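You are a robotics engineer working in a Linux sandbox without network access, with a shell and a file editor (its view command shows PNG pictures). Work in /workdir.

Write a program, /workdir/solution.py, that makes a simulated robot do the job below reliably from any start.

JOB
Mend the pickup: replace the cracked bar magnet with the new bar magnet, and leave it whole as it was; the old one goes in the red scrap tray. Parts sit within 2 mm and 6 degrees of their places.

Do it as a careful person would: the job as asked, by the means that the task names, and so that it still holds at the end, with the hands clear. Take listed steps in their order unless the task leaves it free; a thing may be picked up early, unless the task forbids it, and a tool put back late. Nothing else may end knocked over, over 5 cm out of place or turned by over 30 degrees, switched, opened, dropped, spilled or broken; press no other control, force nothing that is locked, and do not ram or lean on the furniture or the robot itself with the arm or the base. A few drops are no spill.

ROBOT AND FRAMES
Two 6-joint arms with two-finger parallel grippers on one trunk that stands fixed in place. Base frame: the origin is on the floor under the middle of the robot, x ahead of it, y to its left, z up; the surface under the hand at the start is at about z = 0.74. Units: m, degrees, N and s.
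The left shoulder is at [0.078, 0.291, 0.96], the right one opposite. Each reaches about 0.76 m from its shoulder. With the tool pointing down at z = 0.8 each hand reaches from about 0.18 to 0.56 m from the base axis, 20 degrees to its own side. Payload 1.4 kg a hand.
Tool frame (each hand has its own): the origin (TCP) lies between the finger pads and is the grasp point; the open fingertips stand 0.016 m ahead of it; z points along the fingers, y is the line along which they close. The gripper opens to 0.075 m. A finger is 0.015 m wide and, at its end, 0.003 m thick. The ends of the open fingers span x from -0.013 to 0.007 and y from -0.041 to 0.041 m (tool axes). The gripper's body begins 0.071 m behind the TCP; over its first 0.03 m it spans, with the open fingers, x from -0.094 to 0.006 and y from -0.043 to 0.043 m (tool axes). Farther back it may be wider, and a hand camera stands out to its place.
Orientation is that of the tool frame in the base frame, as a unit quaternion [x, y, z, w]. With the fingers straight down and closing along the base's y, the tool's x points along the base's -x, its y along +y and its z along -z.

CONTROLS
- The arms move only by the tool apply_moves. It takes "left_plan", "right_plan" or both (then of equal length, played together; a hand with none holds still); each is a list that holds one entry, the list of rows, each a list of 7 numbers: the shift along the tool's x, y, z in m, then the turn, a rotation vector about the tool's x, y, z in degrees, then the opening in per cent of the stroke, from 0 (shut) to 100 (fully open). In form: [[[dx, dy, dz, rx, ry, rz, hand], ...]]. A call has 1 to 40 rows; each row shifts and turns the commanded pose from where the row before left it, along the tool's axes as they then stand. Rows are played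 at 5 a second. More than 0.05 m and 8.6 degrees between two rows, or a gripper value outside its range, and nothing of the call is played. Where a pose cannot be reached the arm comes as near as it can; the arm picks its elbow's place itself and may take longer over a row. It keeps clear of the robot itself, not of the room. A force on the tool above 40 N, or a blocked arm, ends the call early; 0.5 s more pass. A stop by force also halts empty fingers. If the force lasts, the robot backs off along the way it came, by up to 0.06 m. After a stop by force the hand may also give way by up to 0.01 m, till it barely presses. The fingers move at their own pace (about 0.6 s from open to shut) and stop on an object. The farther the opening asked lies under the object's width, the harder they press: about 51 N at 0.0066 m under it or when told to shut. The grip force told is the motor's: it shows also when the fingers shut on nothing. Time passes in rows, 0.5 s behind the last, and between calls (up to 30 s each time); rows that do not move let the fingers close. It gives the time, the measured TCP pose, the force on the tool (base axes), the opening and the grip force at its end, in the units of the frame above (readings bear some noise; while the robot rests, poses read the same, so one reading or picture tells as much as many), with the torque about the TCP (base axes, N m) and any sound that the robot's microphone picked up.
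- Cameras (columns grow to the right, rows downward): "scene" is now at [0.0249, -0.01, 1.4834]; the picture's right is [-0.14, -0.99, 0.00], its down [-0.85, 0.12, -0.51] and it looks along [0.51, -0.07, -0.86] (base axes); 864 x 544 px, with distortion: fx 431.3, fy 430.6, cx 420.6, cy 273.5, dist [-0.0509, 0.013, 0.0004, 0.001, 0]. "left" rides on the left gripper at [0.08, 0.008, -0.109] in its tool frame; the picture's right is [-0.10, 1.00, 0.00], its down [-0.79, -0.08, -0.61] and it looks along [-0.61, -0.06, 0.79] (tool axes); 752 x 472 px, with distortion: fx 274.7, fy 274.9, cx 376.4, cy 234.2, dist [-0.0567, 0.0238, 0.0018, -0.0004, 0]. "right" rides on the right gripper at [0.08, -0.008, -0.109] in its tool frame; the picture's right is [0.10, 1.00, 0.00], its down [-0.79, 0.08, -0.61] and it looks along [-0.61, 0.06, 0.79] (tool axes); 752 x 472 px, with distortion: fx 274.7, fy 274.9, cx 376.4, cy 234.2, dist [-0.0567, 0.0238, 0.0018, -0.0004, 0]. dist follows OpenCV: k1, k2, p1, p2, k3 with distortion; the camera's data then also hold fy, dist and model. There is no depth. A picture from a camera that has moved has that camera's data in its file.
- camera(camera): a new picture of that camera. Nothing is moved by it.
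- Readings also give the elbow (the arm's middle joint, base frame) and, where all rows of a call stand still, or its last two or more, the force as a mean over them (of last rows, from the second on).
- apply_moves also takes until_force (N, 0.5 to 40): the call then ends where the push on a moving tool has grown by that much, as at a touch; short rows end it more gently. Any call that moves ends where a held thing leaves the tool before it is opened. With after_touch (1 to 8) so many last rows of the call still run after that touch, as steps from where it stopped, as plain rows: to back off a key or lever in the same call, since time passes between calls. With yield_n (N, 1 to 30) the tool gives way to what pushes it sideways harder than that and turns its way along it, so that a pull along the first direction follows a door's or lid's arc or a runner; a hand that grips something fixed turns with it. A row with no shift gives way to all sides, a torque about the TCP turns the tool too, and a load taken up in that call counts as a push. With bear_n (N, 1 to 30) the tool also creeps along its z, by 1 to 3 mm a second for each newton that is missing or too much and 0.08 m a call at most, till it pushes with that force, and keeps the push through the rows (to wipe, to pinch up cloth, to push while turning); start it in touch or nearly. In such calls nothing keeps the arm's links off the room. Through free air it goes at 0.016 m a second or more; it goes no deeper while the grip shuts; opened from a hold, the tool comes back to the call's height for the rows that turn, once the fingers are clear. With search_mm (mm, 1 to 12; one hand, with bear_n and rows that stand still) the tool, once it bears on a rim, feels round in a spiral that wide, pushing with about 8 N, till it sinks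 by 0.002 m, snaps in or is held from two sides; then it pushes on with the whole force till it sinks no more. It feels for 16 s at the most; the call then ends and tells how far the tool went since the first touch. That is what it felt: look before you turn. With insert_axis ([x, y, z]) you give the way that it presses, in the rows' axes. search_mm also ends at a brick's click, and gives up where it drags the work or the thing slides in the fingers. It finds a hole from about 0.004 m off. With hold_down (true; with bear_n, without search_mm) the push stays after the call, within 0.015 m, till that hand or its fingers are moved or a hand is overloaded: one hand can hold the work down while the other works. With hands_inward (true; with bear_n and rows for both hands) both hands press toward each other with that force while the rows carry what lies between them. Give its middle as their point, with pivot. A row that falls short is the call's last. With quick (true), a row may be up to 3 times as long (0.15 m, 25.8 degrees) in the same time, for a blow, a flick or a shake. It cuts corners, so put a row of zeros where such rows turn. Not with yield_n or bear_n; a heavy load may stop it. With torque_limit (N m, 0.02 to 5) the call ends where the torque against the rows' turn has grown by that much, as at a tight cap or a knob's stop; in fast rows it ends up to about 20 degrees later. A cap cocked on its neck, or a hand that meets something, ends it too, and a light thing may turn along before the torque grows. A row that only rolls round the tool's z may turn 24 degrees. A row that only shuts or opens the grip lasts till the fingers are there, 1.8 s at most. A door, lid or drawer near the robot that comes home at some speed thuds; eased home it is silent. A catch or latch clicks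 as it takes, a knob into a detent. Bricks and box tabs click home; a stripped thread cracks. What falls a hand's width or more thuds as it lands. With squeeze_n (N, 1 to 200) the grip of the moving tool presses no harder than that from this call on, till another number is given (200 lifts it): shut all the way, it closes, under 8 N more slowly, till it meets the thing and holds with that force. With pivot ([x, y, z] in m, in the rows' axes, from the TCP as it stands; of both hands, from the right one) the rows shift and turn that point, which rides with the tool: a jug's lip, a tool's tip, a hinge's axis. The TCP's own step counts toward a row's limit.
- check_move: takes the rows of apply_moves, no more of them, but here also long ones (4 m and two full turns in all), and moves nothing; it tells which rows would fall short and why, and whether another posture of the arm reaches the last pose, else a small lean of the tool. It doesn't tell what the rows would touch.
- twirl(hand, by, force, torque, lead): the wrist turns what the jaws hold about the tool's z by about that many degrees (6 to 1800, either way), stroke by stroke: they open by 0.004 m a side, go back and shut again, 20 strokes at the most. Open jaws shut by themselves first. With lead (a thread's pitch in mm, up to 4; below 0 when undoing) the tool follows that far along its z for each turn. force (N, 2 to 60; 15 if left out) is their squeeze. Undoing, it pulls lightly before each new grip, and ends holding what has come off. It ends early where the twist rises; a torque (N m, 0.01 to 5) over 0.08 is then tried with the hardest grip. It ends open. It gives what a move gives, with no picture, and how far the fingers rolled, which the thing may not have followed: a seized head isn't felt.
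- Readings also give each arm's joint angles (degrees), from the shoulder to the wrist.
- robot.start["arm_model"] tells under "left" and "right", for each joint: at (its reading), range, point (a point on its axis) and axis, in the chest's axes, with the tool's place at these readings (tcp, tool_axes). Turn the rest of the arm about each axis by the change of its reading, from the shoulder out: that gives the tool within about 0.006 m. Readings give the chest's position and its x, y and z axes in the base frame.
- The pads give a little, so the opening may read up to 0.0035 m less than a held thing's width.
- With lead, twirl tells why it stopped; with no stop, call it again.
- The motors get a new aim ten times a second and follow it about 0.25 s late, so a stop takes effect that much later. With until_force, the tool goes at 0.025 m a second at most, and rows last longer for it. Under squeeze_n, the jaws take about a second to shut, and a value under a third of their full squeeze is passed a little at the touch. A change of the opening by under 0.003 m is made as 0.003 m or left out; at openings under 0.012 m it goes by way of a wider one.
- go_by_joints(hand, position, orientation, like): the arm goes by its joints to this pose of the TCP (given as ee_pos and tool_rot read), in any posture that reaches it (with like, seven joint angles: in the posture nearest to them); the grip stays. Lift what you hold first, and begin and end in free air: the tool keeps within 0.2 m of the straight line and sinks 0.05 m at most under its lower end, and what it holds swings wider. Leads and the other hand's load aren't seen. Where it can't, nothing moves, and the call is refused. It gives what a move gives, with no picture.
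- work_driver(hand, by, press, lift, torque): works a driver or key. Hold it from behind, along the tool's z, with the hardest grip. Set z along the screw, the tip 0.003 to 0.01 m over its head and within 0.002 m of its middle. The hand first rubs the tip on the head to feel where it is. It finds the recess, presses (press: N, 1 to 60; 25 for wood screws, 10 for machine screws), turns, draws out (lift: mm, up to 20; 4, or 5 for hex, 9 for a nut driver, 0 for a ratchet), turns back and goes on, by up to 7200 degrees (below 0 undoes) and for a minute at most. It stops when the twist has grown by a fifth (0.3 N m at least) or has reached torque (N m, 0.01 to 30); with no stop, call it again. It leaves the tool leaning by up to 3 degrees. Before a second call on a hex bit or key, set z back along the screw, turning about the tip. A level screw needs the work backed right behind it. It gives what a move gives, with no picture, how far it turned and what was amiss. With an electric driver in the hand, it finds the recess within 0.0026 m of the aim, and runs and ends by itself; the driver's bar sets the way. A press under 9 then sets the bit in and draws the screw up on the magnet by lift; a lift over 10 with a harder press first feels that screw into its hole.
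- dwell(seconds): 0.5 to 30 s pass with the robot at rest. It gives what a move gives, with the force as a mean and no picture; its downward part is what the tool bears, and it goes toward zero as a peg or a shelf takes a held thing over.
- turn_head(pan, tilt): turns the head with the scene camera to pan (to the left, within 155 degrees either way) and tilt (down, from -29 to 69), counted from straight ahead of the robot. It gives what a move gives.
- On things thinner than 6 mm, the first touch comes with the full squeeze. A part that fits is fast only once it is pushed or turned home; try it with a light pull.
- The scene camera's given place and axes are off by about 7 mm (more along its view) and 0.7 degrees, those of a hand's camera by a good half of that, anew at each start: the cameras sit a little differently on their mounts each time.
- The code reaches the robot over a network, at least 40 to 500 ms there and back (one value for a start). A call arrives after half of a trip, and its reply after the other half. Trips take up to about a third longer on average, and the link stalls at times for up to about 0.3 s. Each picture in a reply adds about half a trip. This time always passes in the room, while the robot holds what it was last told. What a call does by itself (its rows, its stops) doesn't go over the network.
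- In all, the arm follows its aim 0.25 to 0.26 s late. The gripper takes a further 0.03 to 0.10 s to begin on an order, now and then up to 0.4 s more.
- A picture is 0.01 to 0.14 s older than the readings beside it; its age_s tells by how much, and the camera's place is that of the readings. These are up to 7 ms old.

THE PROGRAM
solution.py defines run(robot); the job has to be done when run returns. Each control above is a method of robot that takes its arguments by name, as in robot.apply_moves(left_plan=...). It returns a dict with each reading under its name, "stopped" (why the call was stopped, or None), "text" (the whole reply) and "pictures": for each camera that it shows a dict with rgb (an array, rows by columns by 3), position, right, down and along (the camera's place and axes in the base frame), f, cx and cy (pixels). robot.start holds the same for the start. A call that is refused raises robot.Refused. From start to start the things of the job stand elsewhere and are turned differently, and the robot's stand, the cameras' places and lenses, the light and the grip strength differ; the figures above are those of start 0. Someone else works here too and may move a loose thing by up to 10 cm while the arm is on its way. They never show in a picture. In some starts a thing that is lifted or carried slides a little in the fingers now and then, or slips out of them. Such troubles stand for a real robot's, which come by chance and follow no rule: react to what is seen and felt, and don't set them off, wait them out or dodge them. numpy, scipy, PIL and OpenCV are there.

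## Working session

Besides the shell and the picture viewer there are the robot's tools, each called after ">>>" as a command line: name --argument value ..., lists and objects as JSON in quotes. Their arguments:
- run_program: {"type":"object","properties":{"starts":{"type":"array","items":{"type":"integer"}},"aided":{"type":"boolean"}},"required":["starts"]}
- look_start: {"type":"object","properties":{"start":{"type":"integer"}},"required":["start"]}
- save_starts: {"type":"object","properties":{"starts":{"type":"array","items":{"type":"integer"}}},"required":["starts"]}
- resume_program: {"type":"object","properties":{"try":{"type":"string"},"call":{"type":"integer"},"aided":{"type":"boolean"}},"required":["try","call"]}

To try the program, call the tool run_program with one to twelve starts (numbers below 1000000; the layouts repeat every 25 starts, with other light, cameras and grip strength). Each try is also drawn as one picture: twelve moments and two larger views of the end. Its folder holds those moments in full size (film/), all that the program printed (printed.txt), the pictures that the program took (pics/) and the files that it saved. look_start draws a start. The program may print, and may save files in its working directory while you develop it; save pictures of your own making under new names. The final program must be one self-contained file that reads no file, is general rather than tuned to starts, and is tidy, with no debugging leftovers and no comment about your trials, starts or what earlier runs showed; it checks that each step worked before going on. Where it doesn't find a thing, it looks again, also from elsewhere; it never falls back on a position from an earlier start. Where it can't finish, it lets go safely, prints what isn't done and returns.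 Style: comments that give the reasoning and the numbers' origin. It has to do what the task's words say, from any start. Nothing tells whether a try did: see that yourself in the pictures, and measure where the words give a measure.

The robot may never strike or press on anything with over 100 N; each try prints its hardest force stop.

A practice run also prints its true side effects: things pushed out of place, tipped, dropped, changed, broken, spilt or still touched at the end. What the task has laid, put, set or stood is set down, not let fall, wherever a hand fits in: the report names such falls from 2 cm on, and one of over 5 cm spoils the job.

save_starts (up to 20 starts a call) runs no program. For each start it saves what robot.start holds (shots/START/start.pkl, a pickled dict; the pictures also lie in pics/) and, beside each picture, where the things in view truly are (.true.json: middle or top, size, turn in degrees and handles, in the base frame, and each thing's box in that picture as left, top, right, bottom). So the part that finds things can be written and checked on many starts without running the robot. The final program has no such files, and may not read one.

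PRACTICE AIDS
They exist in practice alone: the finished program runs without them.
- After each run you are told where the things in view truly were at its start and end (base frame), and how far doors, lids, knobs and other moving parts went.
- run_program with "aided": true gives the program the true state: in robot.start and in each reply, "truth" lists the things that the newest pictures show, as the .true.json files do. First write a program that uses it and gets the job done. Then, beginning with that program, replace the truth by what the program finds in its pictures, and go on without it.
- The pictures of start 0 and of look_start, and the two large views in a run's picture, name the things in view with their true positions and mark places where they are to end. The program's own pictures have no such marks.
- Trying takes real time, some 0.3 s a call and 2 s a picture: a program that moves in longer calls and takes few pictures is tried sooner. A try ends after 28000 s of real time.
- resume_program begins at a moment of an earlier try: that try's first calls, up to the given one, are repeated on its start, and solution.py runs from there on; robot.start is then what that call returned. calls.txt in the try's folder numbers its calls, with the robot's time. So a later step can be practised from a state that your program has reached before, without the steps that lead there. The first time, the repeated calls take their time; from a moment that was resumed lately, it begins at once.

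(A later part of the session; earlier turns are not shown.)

```bash
cd /workdir; cat src/f_bench.py
```

```text
# ---------------------------------------------------------------- what is where, and how to get at it

STEEP = 70 * DEG  # a part that is being turned over is stood on its end at this angle
TIPPED = 50 * DEG  # one on its side is tipped so far; the cover, the tallest, falls over from 38 degrees on


class Grasp:
    """One way to hold a part, or to press on its top: with which arm, and the tool's pose in the part's frame."""

    def __init__(self, arm, shape, quarters, lean, offset, on_top=False):
        self.arm, self.shape, self.quarters, self.lean, self.offset = arm, shape, quarters, lean, offset
        self.on_top, self.by_ends = on_top, quarters % 2 == 1
        # The fingertips go 13 mm down the part's sides, which for the magnet and the bobbin is all the way.
        self.tips = shape.size[2] if on_top else max(0.7 * MM, shape.size[2] - 13 * MM)
        # A fingertip's lowest corner lies 16 mm ahead of the TCP and 6.4 mm toward the camera.
        height = self.tips + 16 * MM * np.cos(lean) + 6.4 * MM * np.sin(lean)
        self.pose = turned(frame((offset, 0, 0)), quarters) @ tool_pose((-10 * MM * np.sin(lean), 0, height), 0, lean)
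        self.looks = HELD_COVER if shape is COVER else shape
        self.width = 2 * shape.size[0 if self.by_ends else 1]
        # Round the magnet the fingers open only so far that their tips stay over the 30 mm baseplate.
        self.opening = 0 if on_top else self.width + (9 if shape is MAGNET else 14) * MM
        # Flat pads leave a part free only to slide along them and to turn about their common axis.
        self.free = np.array((0, 1, 1, 1, 0, 0) if self.by_ends else (1, 0, 1, 0, 1, 0))
        self.slide = np.where(self.free, spread(*[1.5] * 6), spread(0.25, 0.25, 0.25, 0.4, 0.4, 0.4))
        hand = whole_hand(self.opening).points[::4]
        self.outline = apply(self.pose, hand)
        self.floor = TABLE + np.where(hand[:, 2] > -0.02, -5, 8) * MM  # only the fingertips may meet the table


@cache
def grasps(arm, shape, on_top=False):
    """An arm's grasps: in the middle, toward either end, and by the ends if the fingers open that far."""
    aside = 0.55 * shape.size[0]
    ways = [(0, 0)] + [(0, aside), (0, -aside)] * (not on_top) + [(1, 0)] * int(on_top or shape.size[0] < 0.03)
    return [Grasp(arm, shape, quarters + half, lean * DEG, offset, on_top)
            for quarters, offset in ways for half in (0, 2) for lean in range(10, 46, 5)]


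class Bench:
    """The places of all things, and plans to move a part among them."""

    def __init__(self, arms):
        self.arms = arms
        self.place = {"body": np.eye(4)}
        self.way = dict.fromkeys(PARTS, UPRIGHT)
        self.seated = [CRACKED, "bobbin", "cover"]  # the parts in the pickup, from the bottom up
        self.failures = Counter()  # how often each grasp has been tried in vain
        self.room = None  # a map of how far the bare table reaches round each spot

    def shape(self, name):
        return pickup(*self.seated) if name == "pickup" else THINGS.get(name) or PARTS[name][self.way[name]]

    def seat(self, name):
        return raised(self.place["pickup"], SEATS[name])

    def loose(self):
        return [name for name in PARTS if name in self.place and name not in self.seated]

    def askew(self, name):
        """Whether a loose part lies on anything but the table."""
        return name not in self.seated and not np.allclose(self.place[name][2], (0, 0, 1, TABLE))

    def over(self, name, pose):
        return bool((np.abs((inv(self.place[name]) @ pose)[:2, 3]) < self.shape(name).size[:2]).all())

    def gap(self, points, *names):
        """The least distance of these points from all things but the named; seated parts count with the pickup."""
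        return min(self.shape(name).distance(apply(inv(pose), points)) for name, pose in self.place.items()
                   if name not in names and name not in self.seated)

    def settler(self, name):
        """A function that lets a shape down onto the other things where it is, tilting so as to lie lowest."""
        heights = np.zeros(np.multiply(Survey.SIZE, 2), np.float32)  # over the table, in cells of 1 mm
        for other in {"pickup", "tray", "rest", *self.loose()} & set(self.place) - {name}:
            solids = [apply(self.place[other], np.r_[low, high]) for low, high, edges in self.shape(other).pieces
                      if "hollow" not in edges and (low != high).any()]
            for corners in sorted(solids, key=lambda corners: corners[:, 2].max()):
                cells = ((corners[:, :2] - Survey.ORIGIN) / MM).round().astype(np.int32)
                cv2.fillConvexPoly(heights, cv2.convexHull(cells[:, ::-1].copy()), corners[:, 2].max() - TABLE)
        angles = np.arange(-42, 43, 3) * DEG  # beyond that, it lies another way up
        tilts = Rotation.from_rotvec([(roll, pitch, 0) for roll in angles for pitch in angles]).as_matrix()

        def settled(shape, pose):
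            middle = shape.size * (0, 0, 0.5)
            spot = flat(*apply(pose, middle)[:2], heading(pose))
            points = (shape.points - middle) @ (spot[:3, :3] @ tilts).transpose(0, 2, 1)
            cells = ((points[..., :2] + spot[:2, 3] - Survey.ORIGIN) / MM).round().astype(int)
            lifts = (heights[tuple(np.clip(cells, 0, np.subtract(heights.shape, 1)).T)].T - points[..., 2]).max(1)
            spot[:3, :3] = spot[:3, :3] @ tilts[lifts.argmin()]
            return raised(spot, lifts.min()) @ frame(-middle)

        return settled

    def in_seat(self, name, pose):
        return norm((pose - self.seat(name))[:3, 3]) < MM

    def effort(self, name, grasp, pose):
        """How awkward it is to take or leave the part at this pose; infinite if it cannot be done."""
        tool, outline, nested = pose @ grasp.pose, apply(pose, grasp.outline), self.in_seat(name, pose)
        if (outline[:, 2] < grasp.floor).any() or (nested and (grasp.by_ends or grasp.offset)):
            return np.inf
        angles = grasp.arm.reach(tool)
        if angles is None:
            return np.inf
        spare = np.abs(grasp.arm.limits - angles[:, None]).min()
        motor = apply(tool @ grasp.arm.motor(angles), MOTOR.points[::4])
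        gap = min(self.gap(outline[grasp.outline[:, 2] > 4 * MM], name, "pickup" if nested else name),
                  # The wrist also has to get there from above, and its place is known half as well.
                  self.gap(np.r_[motor, motor + (0, 0, 0.05)], name) / 2)
        # The hand's seen pose may yet differ by some degrees and millimetres from the planned one.
        if spare < 8 or gap < 3 * MM:
            return np.inf
        # A nearly straight elbow or wrist moves the hand unevenly.
        lean, straight = grasp.lean / DEG, max(0, 55 - angles[2]) + max(0, 5 - angles[3])
        return (max(lean / 10, lean / 3 - 7) + (straight + max(0, 20 - spare)) / 4
                + max(0, 0.02 - gap) / (3 * MM) + 3 * bool(grasp.by_ends or grasp.offset) + self.failures[grasp])

    def options(self, name, poses, among=None, on_top=False):
        """For each grasp that serves at one of these poses: the least effort, and that pose; easiest first."""
        if among is None:
            among = [grasp for arm in self.arms for grasp in grasps(arm, self.shape(name), on_top)]
        found = {}
        for grasp in among:
            effort, pose = min(((self.effort(name, grasp, pose), pose) for pose in poses),
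                               key=lambda option: option[0], default=(np.inf, None))
            if effort < np.inf:
                found[grasp] = effort, pose
        return dict(sorted(found.items(), key=lambda item: item[1][0]))

    def rim(self, name):
        """Points round a part, 3 mm up."""
        half_x, half_y, _ = self.shape(name).size / MM
        rim = ring(half_x, half_y, 3, half_y)
        return np.vstack([rim + share * (np.roll(rim, 1, 0) - rim) for share in (0, 0.25, 0.5, 0.75)])

    def room_at(self, points):
        return self.room[tuple(((points[:, :2] - Survey.ORIGIN) / Survey.CELL).astype(int).T)].min()

    def free_spots(self, name, near, yaw, apart=10):
        """Poses on the table that leave room for the fingers round the part, the nearest first.

        They lie so many cells of the map apart."""
        rim = self.rim(name)
        cells = np.argwhere(self.room[::apart, ::apart] > 0.045) * apart * Survey.CELL + Survey.ORIGIN
        for x, y in cells[norm(cells - near, axis=1).argsort()]:
            points = apply(flat(x, y, yaw), rim)
            if self.room_at(points) > 0.03 and self.gap(points, name) > (0.028 if name in (NEW, CRACKED) else 0.035):
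                yield flat(x, y, yaw)

    def middle_spots(self, name, count):
        """Free spots where both arms reach well, at all headings."""
        return [spot for yaw in np.arange(8) * np.pi / 4
                for spot in islice(self.free_spots(name, np.array([0.38, 0.0]), yaw, 15), count)]

    def goals(self, name, target, takes):
        """The poses at which a part may be left in the "pickup", in the "tray" or on the "table"."""
        half_x, half_y, height = self.shape(name).size
        if target == "pickup":  # only the magnet is the same either way round
            return [turned(self.seat(name), quarters) for quarters in ((0, 2) if name == NEW else (0,))]
        if target == "tray":
            return [turned(raised(self.place["tray"], 4 * MM), eighths / 2) for eighths in range(8)]
        if target == "upright":  # tilted about an edge, so that the part comes down on its underside at the spot
            if self.way[name] == ON_SIDE:
                tilt = frame((0, -height / 2, 0), (-TIPPED, 0, 0)) @ frame((0, -half_y, 0))
            else:
                tilt = frame((half_x, 0, 0), (0, STEEP - np.pi, 0)) @ frame((half_x, 0, -height))
            return [turned(spot @ tilt, quarters) for spot in self.middle_spots(name, 5)
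                    for quarters in ((0,) if self.way[name] == ON_SIDE else (0, 2))]
        # Toward the arm's own side, so that the middle stays free for passing things between the hands.
        pose, easiest = self.place[name], list(takes)[:12]
        near = pose[:2, 3] + (-0.08, 0.12 if all(grasp.arm.hand == "left" for grasp in easiest[:1]) else -0.12)
        spots = (spot for spot in self.free_spots(name, near, heading(pose))
                 if any(self.effort(name, grasp, spot) < 5 + 3 * bool(grasp.offset) for grasp in easiest))
        return list(islice(spots, 6))

    def plan(self, name, target, held=None):
        """The grasp and the goal for bringing a part to its target, or None.

        Where no grasp serves well at both ends, the goal is a spot on the table from which one does."""
        takes = {held: (0, None)} if held else self.options(name, [self.place[name]])
        if not takes:
            return None
        leaves = self.options(name, self.goals(name, target, takes), takes if target == "table" else None)
        plans = [(takes[grasp][0] + leaves[grasp][0], grasp, leaves[grasp][1]) for grasp in takes if grasp in leaves]
        if not any(effort < 9 for effort, _, _ in plans):
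            takes, leaves = ({grasp: options[grasp][0] for grasp in list(options)[:8]} for options in (takes, leaves))
            for spot in self.middle_spots(name, 12):
                there = self.options(name, [spot], [*takes, *leaves])
                onward = 0 if target == "table" else min(
                    (leaves[grasp] + there[grasp][0] for grasp in leaves if grasp in there), default=np.inf)
                plans += [(takes[grasp] + there[grasp][0] + onward, grasp, spot)
                          for grasp in takes if grasp in there and onward < np.inf]
        return min(plans, key=lambda plan: plan[0])[1:] if plans else None

    def plan_drag(self, name):
        """How to press on a part that no grasp gets at, and the shift that drags it clear of the other things."""
        pose, rim = self.place[name], self.rim(name)
        presses, plans = list(self.options(name, [pose], on_top=True).items())[:6], []
        for eighths in np.arange(16) / 2:
            way = turned(self.place["pickup"], eighths / 2)[:3, 0]
            shifts = [frame(way * length) for length in np.arange(0, 0.1, 0.005)]
            gaps = [self.gap(apply(shift @ levelled(pose), rim), name) for shift in shifts]
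            for k, shift in enumerate(shifts):
                if gaps[k] < min(gaps[0], 2 * MM) - MM:
                    break
                if k > 4 and k % 2 and self.room_at((shift @ pose)[None, :3, 3]) > 0.01:
                    plans += [(effort + self.effort(name, press, shift @ pose) + k / 4 - min(gaps[k], 0.03) / (2 * MM),
                               press, shift) for press, (effort, _) in presses]
        effort, *plan = min(plans, key=lambda plan: plan[0], default=[np.inf])
        if effort == np.inf:
            raise Trouble(f"neither hand can get at the {name}")
        return plan

    def route(self, arm, goal, outline, *names):
        """The ways up, across and down to the goal, as low as the things in between allow.

        If it can, the way across also passes over any loose thing, in case one has been moved. It may bow
        toward the robot, to keep the wrist off the sill."""
        best, widest, last = None, 2 * MM, arm.reach_toward(goal)
        if last is None:
            raise Trouble(f"the {arm.hand} arm does not reach {goal[:3, 3].round(3)}")
        for height in *np.arange(0.035, 0.2, 0.01), 0.02:
            start, end = (raised(pose, max(0, TABLE + height - apply(pose, outline)[:, 2].min()))
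                          for pose in (arm.pose, goal))
            up, rise = arm.line(arm.pose, start, arm.angles) or [arm.angles], arm.line(goal, end, last)
            if rise is None:
                continue
            down = [*rise[-2::-1], last]
            straight = np.linspace(up[-1], rise[-1], 4 + int(np.abs(rise[-1] - up[-1]).max() / 2))
            bow = np.sin(np.linspace(0, np.pi, len(straight)))[:, None] * (0, -5, 8, -3, 0, 0)
            for across in (straight, straight + bow):
                swept = np.vstack([apply(arm.corrected(arm.forward(angles)[0]),
                                         np.r_[outline, apply(arm.motor(angles), MOTOR.points[::4])])
                                   for angles in across])
                gap = min(swept[:, 2].min() - TABLE, self.gap(swept[swept[:, 2] < TABLE + 0.3], *names))
                if gap > widest:
                    best, widest = [way for way in (up, across, down) if len(way) > 1], gap + 0.5 * MM
                if gap > 0.015:  # on its way the arm strays by up to about a centimetre
                    return best
        if best is None:
            raise Trouble(f"there is no clear way for the {arm.hand} hand")
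        return best
```

```bash
cd /workdir; cat src/g_job.py
```

```text
# ---------------------------------------------------------------- the job

SQUEEZE = 20  # N: holds the cover against its snap, and is gentle on the winding and the cracked magnet
FAR = spread(10, 10, 8, 2.5, 2.5, 3)  # how far a thing may be from where a hand expects it after a long move
NEAR = spread(2.5, 2.5, 2.5, 1, 1, 1)  # and after a short one


class Job:
    """The steps of the repair, and the choice of the next one."""

    def __init__(self, robot):
        self.robot = robot
        self.arms = [Arm(robot, "left"), Arm(robot, "right")]
        self.bench = Bench(self.arms)
        self.held = None  # the name of the part in a hand, its grasp, and its pose in the tool frame
        self.sighted = set()  # which arm has seen which thing from close by
        self.unsure = {}  # the parts that may lie in any way, each with the pose at which it was last known
        self.in_vain = {name: [] for name in PARTS}  # which way up and where each part was when a hand missed it
        self.fitted = set()  # the parts that a hand has put home; one that fell into its seat is not trusted

    def doubt(self, name):
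        """The part is to be looked for before the work goes on."""
        self.unsure.setdefault(name, self.bench.place[name])
        if name in self.bench.seated:
            self.bench.seated.remove(name)

    # ------------------------------------------------------------ getting about

    @staticmethod
    def aside(arm):
        """Where an arm is out of the head's view of the table, and out of the other arm's way."""
        return tool_pose((0.235, 0.35 if arm.hand == "left" else -0.35, 1.0), 0, 10 * DEG)

    def withdraw(self, but=None):
        for arm in self.arms:
            if arm is not but and norm((self.aside(arm) - arm.pose)[:3, 3]) > 0.05:
                self.travel(arm, self.aside(arm))

    def travel(self, arm, goal):
        """Bring the hand, with what it holds, past all known things to the goal."""
        outline, names = whole_hand(round(arm.opening, 3)).points[::4], []
        if self.held:
            name, grasp, hold = self.held
            outline, names = np.r_[outline, apply(hold, grasp.shape.points[::2])], [name]
        for way in self.bench.route(arm, goal, outline, *names):
            arm.follow(way)

    def landmark(self, pose, within):
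        """The pickup or the tray, if it stands so near to this pose."""
        distance, name = min((norm((self.bench.place[name] - pose)[:2, 3]), name) for name in ("pickup", "tray"))
        return name if distance < within else None

    def approach(self, arm, goal):
        """Travel; on a first visit to the pickup or the tray, stop short and learn how the hand stands there."""
        self.withdraw(but=arm)
        mark = self.landmark(goal, 0.05)
        if mark and (arm.hand, mark) not in self.sighted:
            self.travel(arm, frame(0.2 * (self.aside(arm) - goal)[:3, 3]) @ goal)
            self.sight(arm, self.see_held(arm) if self.held else arm.look(), mark, 1.5 * FAR)
        self.travel(arm, goal)

    @staticmethod
    def back_off(arm, distance):
        """Draw the hand up along its pads, so that they pass by what lies between them."""
        way = np.array([0, 0, 1.0]) - arm.pose[2, 1] * arm.pose[:3, 1]
        arm.move(frame(distance * way / norm(way)) @ arm.pose)

    # ------------------------------------------------------------ looking from the head

    def head_views(self):
        """Surveys of the table: straight on, and then from other angles for as long as they are asked for."""
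        for pan, tilt in [(3, 56), (15, 50), (-12, 62)]:
            self.robot.turn_head(pan=pan, tilt=tilt)
            picture = Picture(self.robot.camera(camera="scene")["pictures"]["scene"])
            for arm in self.arms:
                picture.in_front += [(whole_hand(0.075), arm.pose, 0.02),
                                     (MOTOR, arm.pose @ arm.motor(arm.angles), 0.02)]
            yield Survey(picture, whole_table=True)

    def find_all(self, view):
        """The poses of the things that the head sees on the table."""
        bench, found = self.bench, {}
        if "pickup" in bench.place:  # its board is screwed to the table
            view.claim(bench.shape("pickup"), bench.place["pickup"])
        else:
            found["pickup"] = view.find(bench.shape("pickup"), view.dull)
        found["leaflet"] = view.find(LEAFLET, view.other)
        found["tray"] = view.find(TRAY_OUTLINE, view.red, 0.3)  # nothing else is red
        # Parts that are believed to be in the pickup are sought too, but it takes a good match to overrule that.
        for name in "cover", "bobbin":
            least = 0.3 if name in self.unsure else 0.72 if name in bench.seated else 0.55
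            found[name] = view.find(PARTS[name][UPRIGHT], view.colour(name), least)
        found["rest"] = view.find(REST, view.dull & (view.light > 1.1))
        # The magnets differ by their rust; near the border between the two tints, the likelier one is meant.
        poses = [pose for _ in range(2) if (pose := view.find(MAGNET, view.colour(NEW), 0.75)) is not None]
        magnets = sorted(((np.median(view.along(view.tint, pose, MAGNET)), pose) for pose in poses),
                         key=lambda magnet: magnet[0])
        rusty = 0.42 + 0.08 * ((NEW not in bench.seated) - (CRACKED in bench.loose()))
        names = [NEW, CRACKED] if len(magnets) == 2 else [CRACKED if tint > rusty else NEW for tint, _ in magnets]
        found.update(zip(names, (pose for _, pose in magnets)))
        return {name: pose for name, pose in found.items() if pose is not None}

    def survey(self):
        """Bring the places of all things up to date; a part that cannot be seen is left to a hand's camera."""
        bench = self.bench
        missing = {"pickup", "leaflet", "tray", "rest", NEW} - set(bench.place) | {"tray", *bench.loose()}
        for view in self.head_views():
            for name, pose in self.find_all(view).items():
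                old = bench.place.get(name, pose)
                bench.place[name] = pose if name == "leaflet" else aligned(pose, old)
                missing.discard(name)
                if name in PARTS and (bench.way[name] != UPRIGHT or old[2, 3] != TABLE):
                    self.doubt(name)
            bare = cv2.morphologyEx(view.from_above(view.bare), cv2.MORPH_CLOSE, np.ones((4, 4))) > 0.5
            bench.room = cv2.distanceTransform(np.pad(bare, 1).astype(np.uint8), cv2.DIST_L2, 5)[1:-1, 1:-1] * view.CELL
            if missing <= set(self.unsure):
                break
        if never_seen := {"pickup", "tray", NEW} & missing - set(bench.place):
            raise Trouble("the head's camera does not find the " + ", ".join(never_seen))
        for name in missing & set(PARTS):
            self.doubt(name)
        for name in bench.seated:
            bench.place[name] = bench.seat(name)
        if "sill" not in bench.place:
            bench.place["sill"] = view.picture.locate(SILL, bench.place["pickup"], spread(6, 6, 2, 0.3, 0.3, 1), 15)[0]

    # ------------------------------------------------------------ looking from a hand

    def sight(self, arm, picture, name, doubt):
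        """Find a thing in a hand's picture, and learn from it how the hand truly stands."""
        shape, expected = self.bench.shape(name), self.bench.place[name]
        wider, colour = 2 * doubt, None
        if name in PARTS:  # by its edges alone, another part or an end of the board might pass for it
            view = Survey(picture)
            wider, colour = np.minimum(wider, FAR), (view.cream if name == "cover" else view.grey) | ~view.unclaimed
        elif name == "pickup" and self.unsure:  # there is no telling what lies in it
            shape = BARE_BOARD
        tilts = (1, 1, 1, 0.05, 0.05, 1) if shape.size[1] < 8 * MM else 1  # so narrow a thing does not tell them
        afresh = doubt[0] > 5 * MM
        pose, match = picture.locate(shape, expected, doubt * tilts, 100 if afresh else 10, colour)
        if match < 0.62:  # right fits mostly reach this; wrong ones stay under it
            again = picture.locate(shape, expected, wider * tilts, 200, colour)
            if again[1] > match + 0.03:
                pose, match = again
        if name in PARTS:  # in the hand's shadow its edges are faint, but it still stands out by its colour
            inside, around = view.overlap(shape, pose, view.solid & colour)
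            match = max(match, inside - 2 * around - 0.25)
        # A faint fit will do if it bears out the one before; where a thing is gone, the match is under 0.2.
        least = 0.48 if afresh or norm((pose - expected)[:3, 3]) > 5 * MM else 0.35
        off_level = abs((expected @ inv(pose) @ arm.pose - arm.reading)[2, 3]) > 0.025  # no hand is read so far off
        if match < least or off_level:
            raise Trouble(f"the {arm.hand} hand does not see the {name} where it was")
        # The pickup is fixed, and the tray is taken to be unless it is farther off than a hand can be.
        if name != "pickup" and (name != "tray" or norm((pose - expected)[:2, 3]) > 0.03):
            place = levelled(pose) @ inv(levelled(expected)) @ expected
            self.bench.place[name] = np.vstack([place[:2], expected[2:]])
        arm.learn_pose(self.bench.place[name] @ inv(pose) @ arm.pose)
        picture.move(arm.pose @ arm.mount)
        self.sighted.add((arm.hand, name))

    def see_held(self, arm, close=False):
        """A picture from the hand that holds a part, from which the part's place in the fingers is kept up.

        Close over the pickup, which mirrors and hides the part, only a plain slide is believed."""
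        name, grasp, hold = self.held
        picture, pose = arm.look(), arm.pose @ hold
        if abs(arm.opening - grasp.width) > 4.5 * MM:
            raise Trouble(f"the {name} is not in the fingers as it should be")
        match = picture.fit(grasp.looks, pose, pose, 0.02 * NEAR, (1.5,))[1]
        # One picture hardly tells a part's distance, so it is first taken to have sunk and swung by its weight.
        searches = [(np.minimum(2 * grasp.slide, spread(0.25, 0.25, 3, 3, 3, 0.4)), 15, 0.08),
                    (3 * grasp.slide, 45, 0.15)]
        for doubt, guesses, margin in searches:
            slid, better = picture.locate(grasp.looks, arm.pose @ hold, doubt, guesses)
            if (slid - arm.pose @ hold)[2, 3] > 0.5 * MM:  # nothing slides upward, so it has slid lengthwise
                slid, better = picture.locate(grasp.looks, arm.pose @ hold, grasp.slide * (3, 3, 0.1, 3, 3, 3), guesses)
            if better > max(match + margin, 0.62 if close else 0.45):
                pose, match = slid, better
            if close or match > 0.68:
                break
        self.held = name, grasp, inv(arm.pose) @ pose
        picture.in_front.append((grasp.shape, pose, 1.5 * MM))
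        return picture

    def seen_in_seat(self, view, name):
        """How well a hand's view shows this part in its seat: over 0.45 if it is there, under 0.4 if not.

        Its colour counts for little, since the baseplate mirrors and the parts may glare."""
        shape = PARTS[name][UPRIGHT]
        pose, match = view.picture.locate(shape, self.bench.seat(name), spread(0.7, 0.7, 0.7, 0.5, 0.5, 1), 10)
        return match - 0.2 * (0.75 - view.overlap(shape, pose, view.colour(name))[0])

    def make_out(self, picture, name):
        """Guesses from a hand's picture at a fallen part: their merit, which way up it lies, and its pose."""
        bench, view = self.bench, Survey(picture)
        mask = view.colour(name).copy()
        alike = {"rest"} if name == "cover" else set(bench.loose()) - {"cover", name}  # things of its colour
        for other in alike & set(bench.place):
            mask &= ~view.silhouette(bench.shape(other).corners, bench.place[other], 2)
        # It can be in its seat only if that was free, and if it was last known close by.
        free = (len(bench.seated) <= WHOLE.index(NEW if name == CRACKED else name)
                and norm((self.unsure[name] - bench.seat(name))[:2, 3]) < 0.08)
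        shown = picture.shows(bench.seat(name), PARTS[name][UPRIGHT].points).mean()
        guesses = [(free * shown * self.seen_in_seat(view, name), UPRIGHT, bench.seat(name))]
        for way, pose, level, fit in view.fallen(name, mask, bench.place[name][:2, 3], bench.settler(name)):
            # Each half of it must rest on something, and to lie askew it must lean on something.
            points = PARTS[name][way].points
            halves = [apply(pose, points[points[:, axis] * side > 0]) for axis in (0, 1) for side in ENDS]
            rest = [min(half[:, 2].min() - TABLE, bench.gap(half, name)) for half in halves]
            if not level and bench.gap(apply(pose, points), name) > 5 * MM:
                continue
            back = inv(bench.place["pickup"])
            hidden = bench.shape("pickup").hides((back @ picture.pose)[:3, 3], apply(back @ pose, points), -2 * MM)
            if name == "bobbin" and way == UPRIGHT and np.ptp(view.along(view.light, pose, BOBBIN)) < 0.35:
                way = UPSIDE_DOWN  # its bright pole screws do not show
            odds = level - (way == ON_SIDE and name != "cover")  # a thin part seldom stays on its edge
            guesses.append((fit * (1 - hidden.mean()) + 0.1 * odds - np.mean(np.square(rest)) / 0.012 ** 2, way, pose))
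        return [guess for guess in guesses if guess[0] > 0.3]

    def inspect(self, name):
        """Look from close by, and from more sides if need be, how a part has come to lie."""
        bench, guesses = self.bench, []
        bench.way[name], places = UPRIGHT, (bench.place[name], self.unsure[name])
        for quarters in 1, 0:  # seen across its width, it shows best which way up it is
            for rough in places:
                above = turned(levelled(rough, TABLE + 0.09), quarters)
                views = list(bench.options(name, [above]))
                if not views or any(merit > 0.6 for merit, _, _ in guesses):
                    continue
                arm, bench.place[name] = views[0].arm, rough
                self.approach(arm, above @ views[0].pose)
                arm.set_opening(0.075)
                picture = arm.look()
                if mark := self.landmark(above, 0.13):
                    with suppress(Trouble):  # the part may hide it
                        self.sight(arm, picture, mark, FAR)
                for merit, way, pose in self.make_out(picture, name):  # a guess that has misled counts for less
                    tries = sum(way == how and norm((pose - where)[:3, 3]) < 0.015 for how, where in self.in_vain[name])
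                    guesses.append((merit - 0.1 * min(tries, 3), way, pose))
        if not guesses:  # the next search is to begin elsewhere
            self.unsure[name] = levelled(self.unsure[name]) @ frame((0.1, 0, 0), (0, 0, 2.4))
            raise Trouble(f"the {name} cannot be found")
< truncated lines 243-285 >
...in_vain[name]]
        moved = all(norm((seen - where)[:2, 3]) > 0.025 for where in known)
        if moved and bench.effort(name, grasp, seen) > bench.effort(name, grasp, planned) + 2:
            raise Trouble(f"the {name} has been moved to where it has to be taken in another way")
        goal = self.steer(arm, look, goal, entry, 1.8 * MM)
        if grasp.on_top or (grasp.tips < MM and not (name == "bobbin" and name in bench.seated)):
            return arm.sink(goal, entry, 0.012) and not bench.askew(name)
        blocked = arm.sink(goal, entry, -3 * MM)
        for _ in range(4):
            goal = look()
            if blocked or arm.pose[2, 3] - goal[2, 3] < 1.2 * MM:
                break
            arm.nudge(raised(goal, -MM))
        if arm.pose[2, 3] - goal[2, 3] > 6 * MM:
            raise Trouble(f"the fingers do not get down the sides of the {name}")
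        return False

    def pick(self, name, grasp):
        """Take a part, check by the opening that it is held, and lift it clear."""
        arm, bench = grasp.arm, self.bench
        grounded = self.reach_for(name, grasp)
        arm.set_opening(0, squeeze_n=SQUEEZE)
        arm.relax()
        if name in (NEW, CRACKED) and abs(arm.opening - grasp.width) > 4 * MM:
            # A magnet's outline is much the same when it lies on its side; its width tells.
            bench.way[name] = UPRIGHT if bench.way[name] == ON_SIDE else ON_SIDE
            grasp = Grasp(arm, bench.shape(name), grasp.quarters, grasp.lean, grasp.offset)
        if abs(arm.opening - grasp.width) > 4 * MM:
            arm.set_opening(grasp.opening)
            self.doubt(name)
            raise Trouble(f"the fingers missed the {name}")
        if name in bench.seated:
            self.sight(arm, arm.look(), "pickup", NEAR)
        # The pads have centred the part; along them it lies as it was last seen.
        offset = twist(grasp.pose @ inv(arm.pose) @ bench.place[name]) * grasp.free
        doubt = grasp.slide * (2, 2, 1, 1, 1, 1)
        if grounded:  # the fingertips tell its height better than a picture would
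            offset[2], doubt[2] = 0, 0.1 * MM
        pose = arm.pose @ inv(grasp.pose) @ frame(offset[:3], offset[3:])
        if name in bench.seated:
            bench.seated.remove(name)
        else:
            pose = arm.look().locate(grasp.looks, pose, doubt, 40)[0]
        self.held = name, grasp, inv(arm.pose) @ pose
        self.fitted.discard(name)
        # Straight up until the part is over the pins, 44 mm high; from the table, just off it.
        arm.move(raised(arm.pose, max(0.02, (TABLE + 0.06 - pose[2, 3]) * bench.over("pickup", pose))))
        self.see_held(arm)

    def drag(self, name, press, shift):
        """Pull a part out of a tight corner, with the shut fingers pressed on its top."""
        arm, bench = press.arm, self.bench
        self.reach_for(name, press)
        bench.place[name] = shift @ bench.place[name]
        self.doubt(name)
        arm.lag = arm.aim - arm.angles  # so that it goes on pressing
        arm.move(shift @ arm.pose, contact=True)
        self.back_off(arm, 0.04)

    # ------------------------------------------------------------ putting down

    def let_go(self):
        """Take the pressure off, open the fingers, and draw them up past the part."""
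        name, grasp, hold = self.held
        arm = grasp.arm
        arm.relax()
        self.bench.place[name] = levelled(arm.pose @ hold)
        arm.set_opening(grasp.opening)
        self.held = None
        self.back_off(arm, grasp.shape.size[2] + 0.02)

    def check_spot(self, view, goal):
        """Someone may have left a thing at the goal since the head saw it free; then it is taken off the map."""
        name, grasp, _ = self.held
        half_x, half_y, _ = grasp.shape.size / MM
        taken = cv2.erode((view.solid & view.unclaimed).astype(np.uint8), np.ones((7, 7)))  # no specks or scratches
        if taken[view.silhouette(ring(half_x + 12, half_y + 16, 3, 15), levelled(goal))].sum() > 20:
            beyond = norm(Survey.CELLS - goal[:2, 3], axis=1).reshape(Survey.SIZE) - 0.07
            self.bench.room = np.minimum(self.bench.room, beyond)
            raise Trouble(f"something lies where the {name} was to be set down")

    def lay_down(self, goal):
        """Set the held part down on the table or in the tray; from a tilted goal it comes to lie the other way up."""
        name, grasp, _ = self.held
        arm, bench = grasp.arm, self.bench
        scrap, level = bench.over("tray", goal), goal[2, 2] > 0.99
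        if scrap:
            within = inv(bench.place["tray"]) @ goal
            self.approach(arm, raised(goal, 0.045) @ inv(self.held[2]))
            self.sight(arm, self.see_held(arm), "tray", FAR)
            goal = bench.place["tray"] @ within
            arm.move(raised(goal, 0.02) @ inv(self.held[2]))
        else:
            self.travel(arm, raised(goal, 0.035) @ inv(self.held[2]))
            picture = self.see_held(arm)
            if level:  # otherwise the gripper hides the spot
                self.check_spot(Survey(picture), goal)
        tool = goal @ inv(self.held[2])
        arm.poise(tool, raised(tool, 0.01))
        if not arm.sink(tool, 8 * MM, 0.025):
            raise Trouble(f"nothing bears the {name}")
        if goal[2, 2] < 0:
            self.lean_over(arm, goal)
        self.let_go()
        if not level:
            return self.doubt(name)
        bench.place[name][2, 3] = goal[2, 3]
        self.sight(arm, arm.look(), name, FAR)
        if scrap and bench.over("tray", bench.place[name]):
            del bench.place[name]

    def lean_over(self, arm, goal):
        """Lay a part that stands on its end down toward the hand; it swivels between the loosened pads."""
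        _, grasp, hold = self.held
        start, corners = arm.pose, apply(arm.pose @ hold, grasp.shape.corners)
        foot, pads = corners[corners[:, 2].argmin()], apply(start, np.array([0, 0, 8 * MM]))
        axis = np.cross((0, 0, 1), goal[:3, 2])
        axis /= norm(axis)
        way = [arm.angles]
        for share in np.linspace(0.1, 1, 10):
            # The hand rises by half the angle meanwhile, which keeps the gripper's body off the table.
            swing, rise = (frame(turn=axis * share * angle) for angle in (STEEP - 4 * DEG, -STEEP / 2))
            pose = frame(foot + apply(swing, pads - foot)) @ rise @ frame(-pads) @ start
            way.append(arm.reach(pose, way[-1]))
            if way[-1] is None:
                raise Trouble(f"the {arm.hand} arm does not reach far enough to turn the part over")
        arm.set_opening(0, squeeze_n=3)
        arm.follow(way[1:], contact=True)

    def insert(self, seat):
        """Lower the held part into its seat in the pickup."""
        name, grasp, _ = self.held
        arm, bench = grasp.arm, self.bench
        # How high over its seat a part first meets what guides it: the spacers, the pins, the bobbin.
        entry = {MAGNET: 4.5 * MM, BOBBIN: 8 * MM, COVER: 18.6 * MM}[grasp.shape]
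        # How likely the part fits at each spot round where it seems to; the hold is known least lengthwise.
        spots = np.mgrid[-4:4.1:0.2, -4:4.1:0.2].transpose(1, 2, 0) * MM
        chance = (1 + ((spots / (0.9 * MM, 0.5 * MM)) ** 2).sum(2) / 3) ** -2.5

        def look(doubt=NEAR):
            self.sight(arm, self.see_held(arm, doubt is NEAR), "pickup", doubt)
            return seat @ frame((*aimed, 0)) @ inv(self.held[2])

        self.approach(arm, raised(seat, entry + 0.035) @ inv(self.held[2]))
        for _ in range(8):
            aimed = spots.reshape(-1, 2)[cv2.GaussianBlur(chance, (0, 0), 3).argmax()]
            arm.sink(self.steer(arm, look, look(FAR), entry, 0.6 * MM), entry, 0.015)
            picture = arm.look()
            picture.in_front.append((grasp.shape, arm.pose @ self.held[2], 1.5 * MM))
            self.sight(arm, picture, "pickup", NEAR)
            landed = (inv(seat) @ arm.pose @ self.held[2])[:3, 3]
            if landed[2] < (2 if grasp.shape is MAGNET else 4) * MM and (name != "cover" or self.press_home(arm)):
                break
            hold = self.held[2]
            arm.move(raised(arm.pose, entry + 0.028 - landed[2]))
            self.see_held(arm)
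            # It fits neither at the aim nor where it then slid to; the seats have 0.8 mm of play.
            apart, certainty = np.minimum(*(norm(spots - tried, axis=2) for tried in (aimed, landed[:2]))), 0.85
            swivel = twist(inv(hold) @ self.held[2])[4]
            if grasp.shape is MAGNET and abs(swivel) > 1.5 * DEG:  # the end that has risen lay on a spacer
                apart, certainty = np.maximum(0, (spots[..., 0] - aimed[0]) * np.sign(swivel)), 0.97
            chance *= 1 - certainty * np.exp(-(apart / (0.8 * MM)) ** 4)
        else:
            raise Trouble(f"the {name} does not go into its seat")
        self.let_go()
        bench.seated.append(name)
        bench.place[name] = seat
        self.fitted.add(name)
        picture = arm.look()
        self.sight(arm, picture, "pickup", 2 * NEAR)
        if self.seen_in_seat(Survey(picture), name) < 0.42:
            self.doubt(name)

    @staticmethod
    def press_home(arm):
        """Push the cover down ever harder; returns whether it was heard to snap on."""
        for force in 14, 18, 22, 26, 30:  # push fits take up to 30 N
            arm.bear(force, squeeze_n=2 * SQUEEZE)
            if snapped := "snap" in arm.reply["text"]:
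                break
        arm.bear(1, squeeze_n=SQUEEZE)  # in the harder grip the cover's walls would pinch the bobbin
        return snapped

    # ------------------------------------------------------------ the order of work

    def next_move(self):
        """The part to move next and where to, or None when all is done."""
        bench, seated = self.bench, self.bench.seated
        in_the_way = [name for name in bench.loose() if bench.askew(name) or name == CRACKED]
        if in_the_way or seated != WHOLE[:len(seated)]:
            name = (in_the_way or seated)[-1]
            return name, "tray" if name == CRACKED else "table"
        if seated and seated[-1] not in self.fitted:
            return seated[-1], "pickup"
        if seated == WHOLE:
            return None
        name = WHOLE[len(seated)]
        return name, "pickup" if bench.way[name] == UPRIGHT else "upright"

    def transfer(self, name, target):
        """Move a part to its target, or a step nearer to it."""
        bench = self.bench
        grasp, goal = bench.plan(name, target) or (None, None)
        try:
            if grasp is None:
                return self.drag(name, *bench.plan_drag(name))
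            self.pick(name, grasp)
        except Trouble:
            bench.failures[grasp] += 1
            if not self.held:
                self.in_vain[name].append((bench.way[name], bench.place[name]))
                if len(self.in_vain[name]) > 1:  # it has not merely been moved
                    self.doubt(name)
            raise
        if self.held[1] is not grasp:  # it lay another way up than it seemed to
            self.take_stock()
        elif bench.in_seat(name, goal):
            self.insert(goal)
        else:
            self.lay_down(goal)

    def begin(self):
        """Take the arms aside, survey the table, and learn from the first pictures how the hands stand."""
        pictures = [Picture(self.robot.start["pictures"][arm.hand], arm.pose @ arm.mount) for arm in self.arms]
        starts = [arm.reading for arm in self.arms]
        for arm in self.arms:
            arm.follow([arm.reach(self.aside(arm))])
        self.survey()
        shape, place = self.bench.shape("pickup"), self.bench.place["pickup"]
        for arm, picture, start in zip(self.arms, pictures, starts):
            picture.in_front = [(fingers(arm.opening), start, 2 * MM)]
            pose, match = picture.locate(shape, place, spread(20, 20, 20, 3.5, 3.5, 3.5), 120)
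            if match > 0.6:
                arm.learn_pose(place @ inv(pose) @ start, start)

    def take_stock(self):
        """Empty the hands, take them aside and look over the table anew."""
        if self.held:
            name, grasp, hold = self.held
            grasp.arm.play([grasp.arm.aim] * 4)  # time for empty fingers to shut
            self.bench.place[name] = levelled(grasp.arm.pose @ hold)
            if abs(grasp.arm.opening - grasp.width) > 4.5 * MM:
                self.held = None
                self.doubt(name)
            elif plan := self.bench.plan(name, "table", grasp):
                self.lay_down(plan[1])
            else:
                self.release()
        for arm in self.arms:
            if arm.pose[2, 3] < TABLE + 0.08:
                arm.set_opening(arm.opening + 4 * MM)
                self.back_off(arm, TABLE + 0.1 - arm.pose[2, 3])
        self.withdraw()
        self.survey()

    def release(self):
        """Lower the held part where it is until something bears it, and let it go."""
        name, grasp, _ = self.held
        grasp.arm.sink(grasp.arm.pose, 2 * MM, grasp.arm.pose[2, 3] - TABLE)
        self.let_go()
        self.doubt(name)

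    def work(self):
        """Go on until a last look finds nothing left to do, or until there has been too much trouble."""
        first, troubles, checked = self.begin, [], False
        for _ in range(50):  # a job without mishaps takes about ten rounds
            try:
                if first:
                    first()
                    first = None
                elif self.unsure:
                    self.inspect(next(iter(self.unsure)))
                elif move := self.next_move():
                    checked = False
                    self.transfer(*move)
                elif not checked:
                    first, checked = self.take_stock, True
                else:
                    return print("Done: the new magnet is in the pickup, and the cracked one is in the scrap tray.")
            except (*MISHAPS, self.robot.Refused) as trouble:
                troubles.append(str(trouble))
                first = self.take_stock
                if len(troubles) > 12:
                    break
        self.give_up(troubles)

    def give_up(self, troubles):
        """Set down what is held, clear the hands, and say what is left undone."""
        bench = self.bench
        with suppress(*MISHAPS, self.robot.Refused):
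            if self.held:
                self.release()
            self.withdraw()
        undone = {"the cracked magnet is not in the scrap tray": CRACKED in [*bench.place, *bench.seated],
                  "the new magnet is not in the pickup": NEW not in bench.seated,
                  "the pickup is not put together again": "cover" not in self.fitted or bench.seated != WHOLE}
        print("Not finished:", "; ".join([text for text in undone if undone[text]] + troubles[-1:]))


def run(robot):
    Job(robot).work()
```

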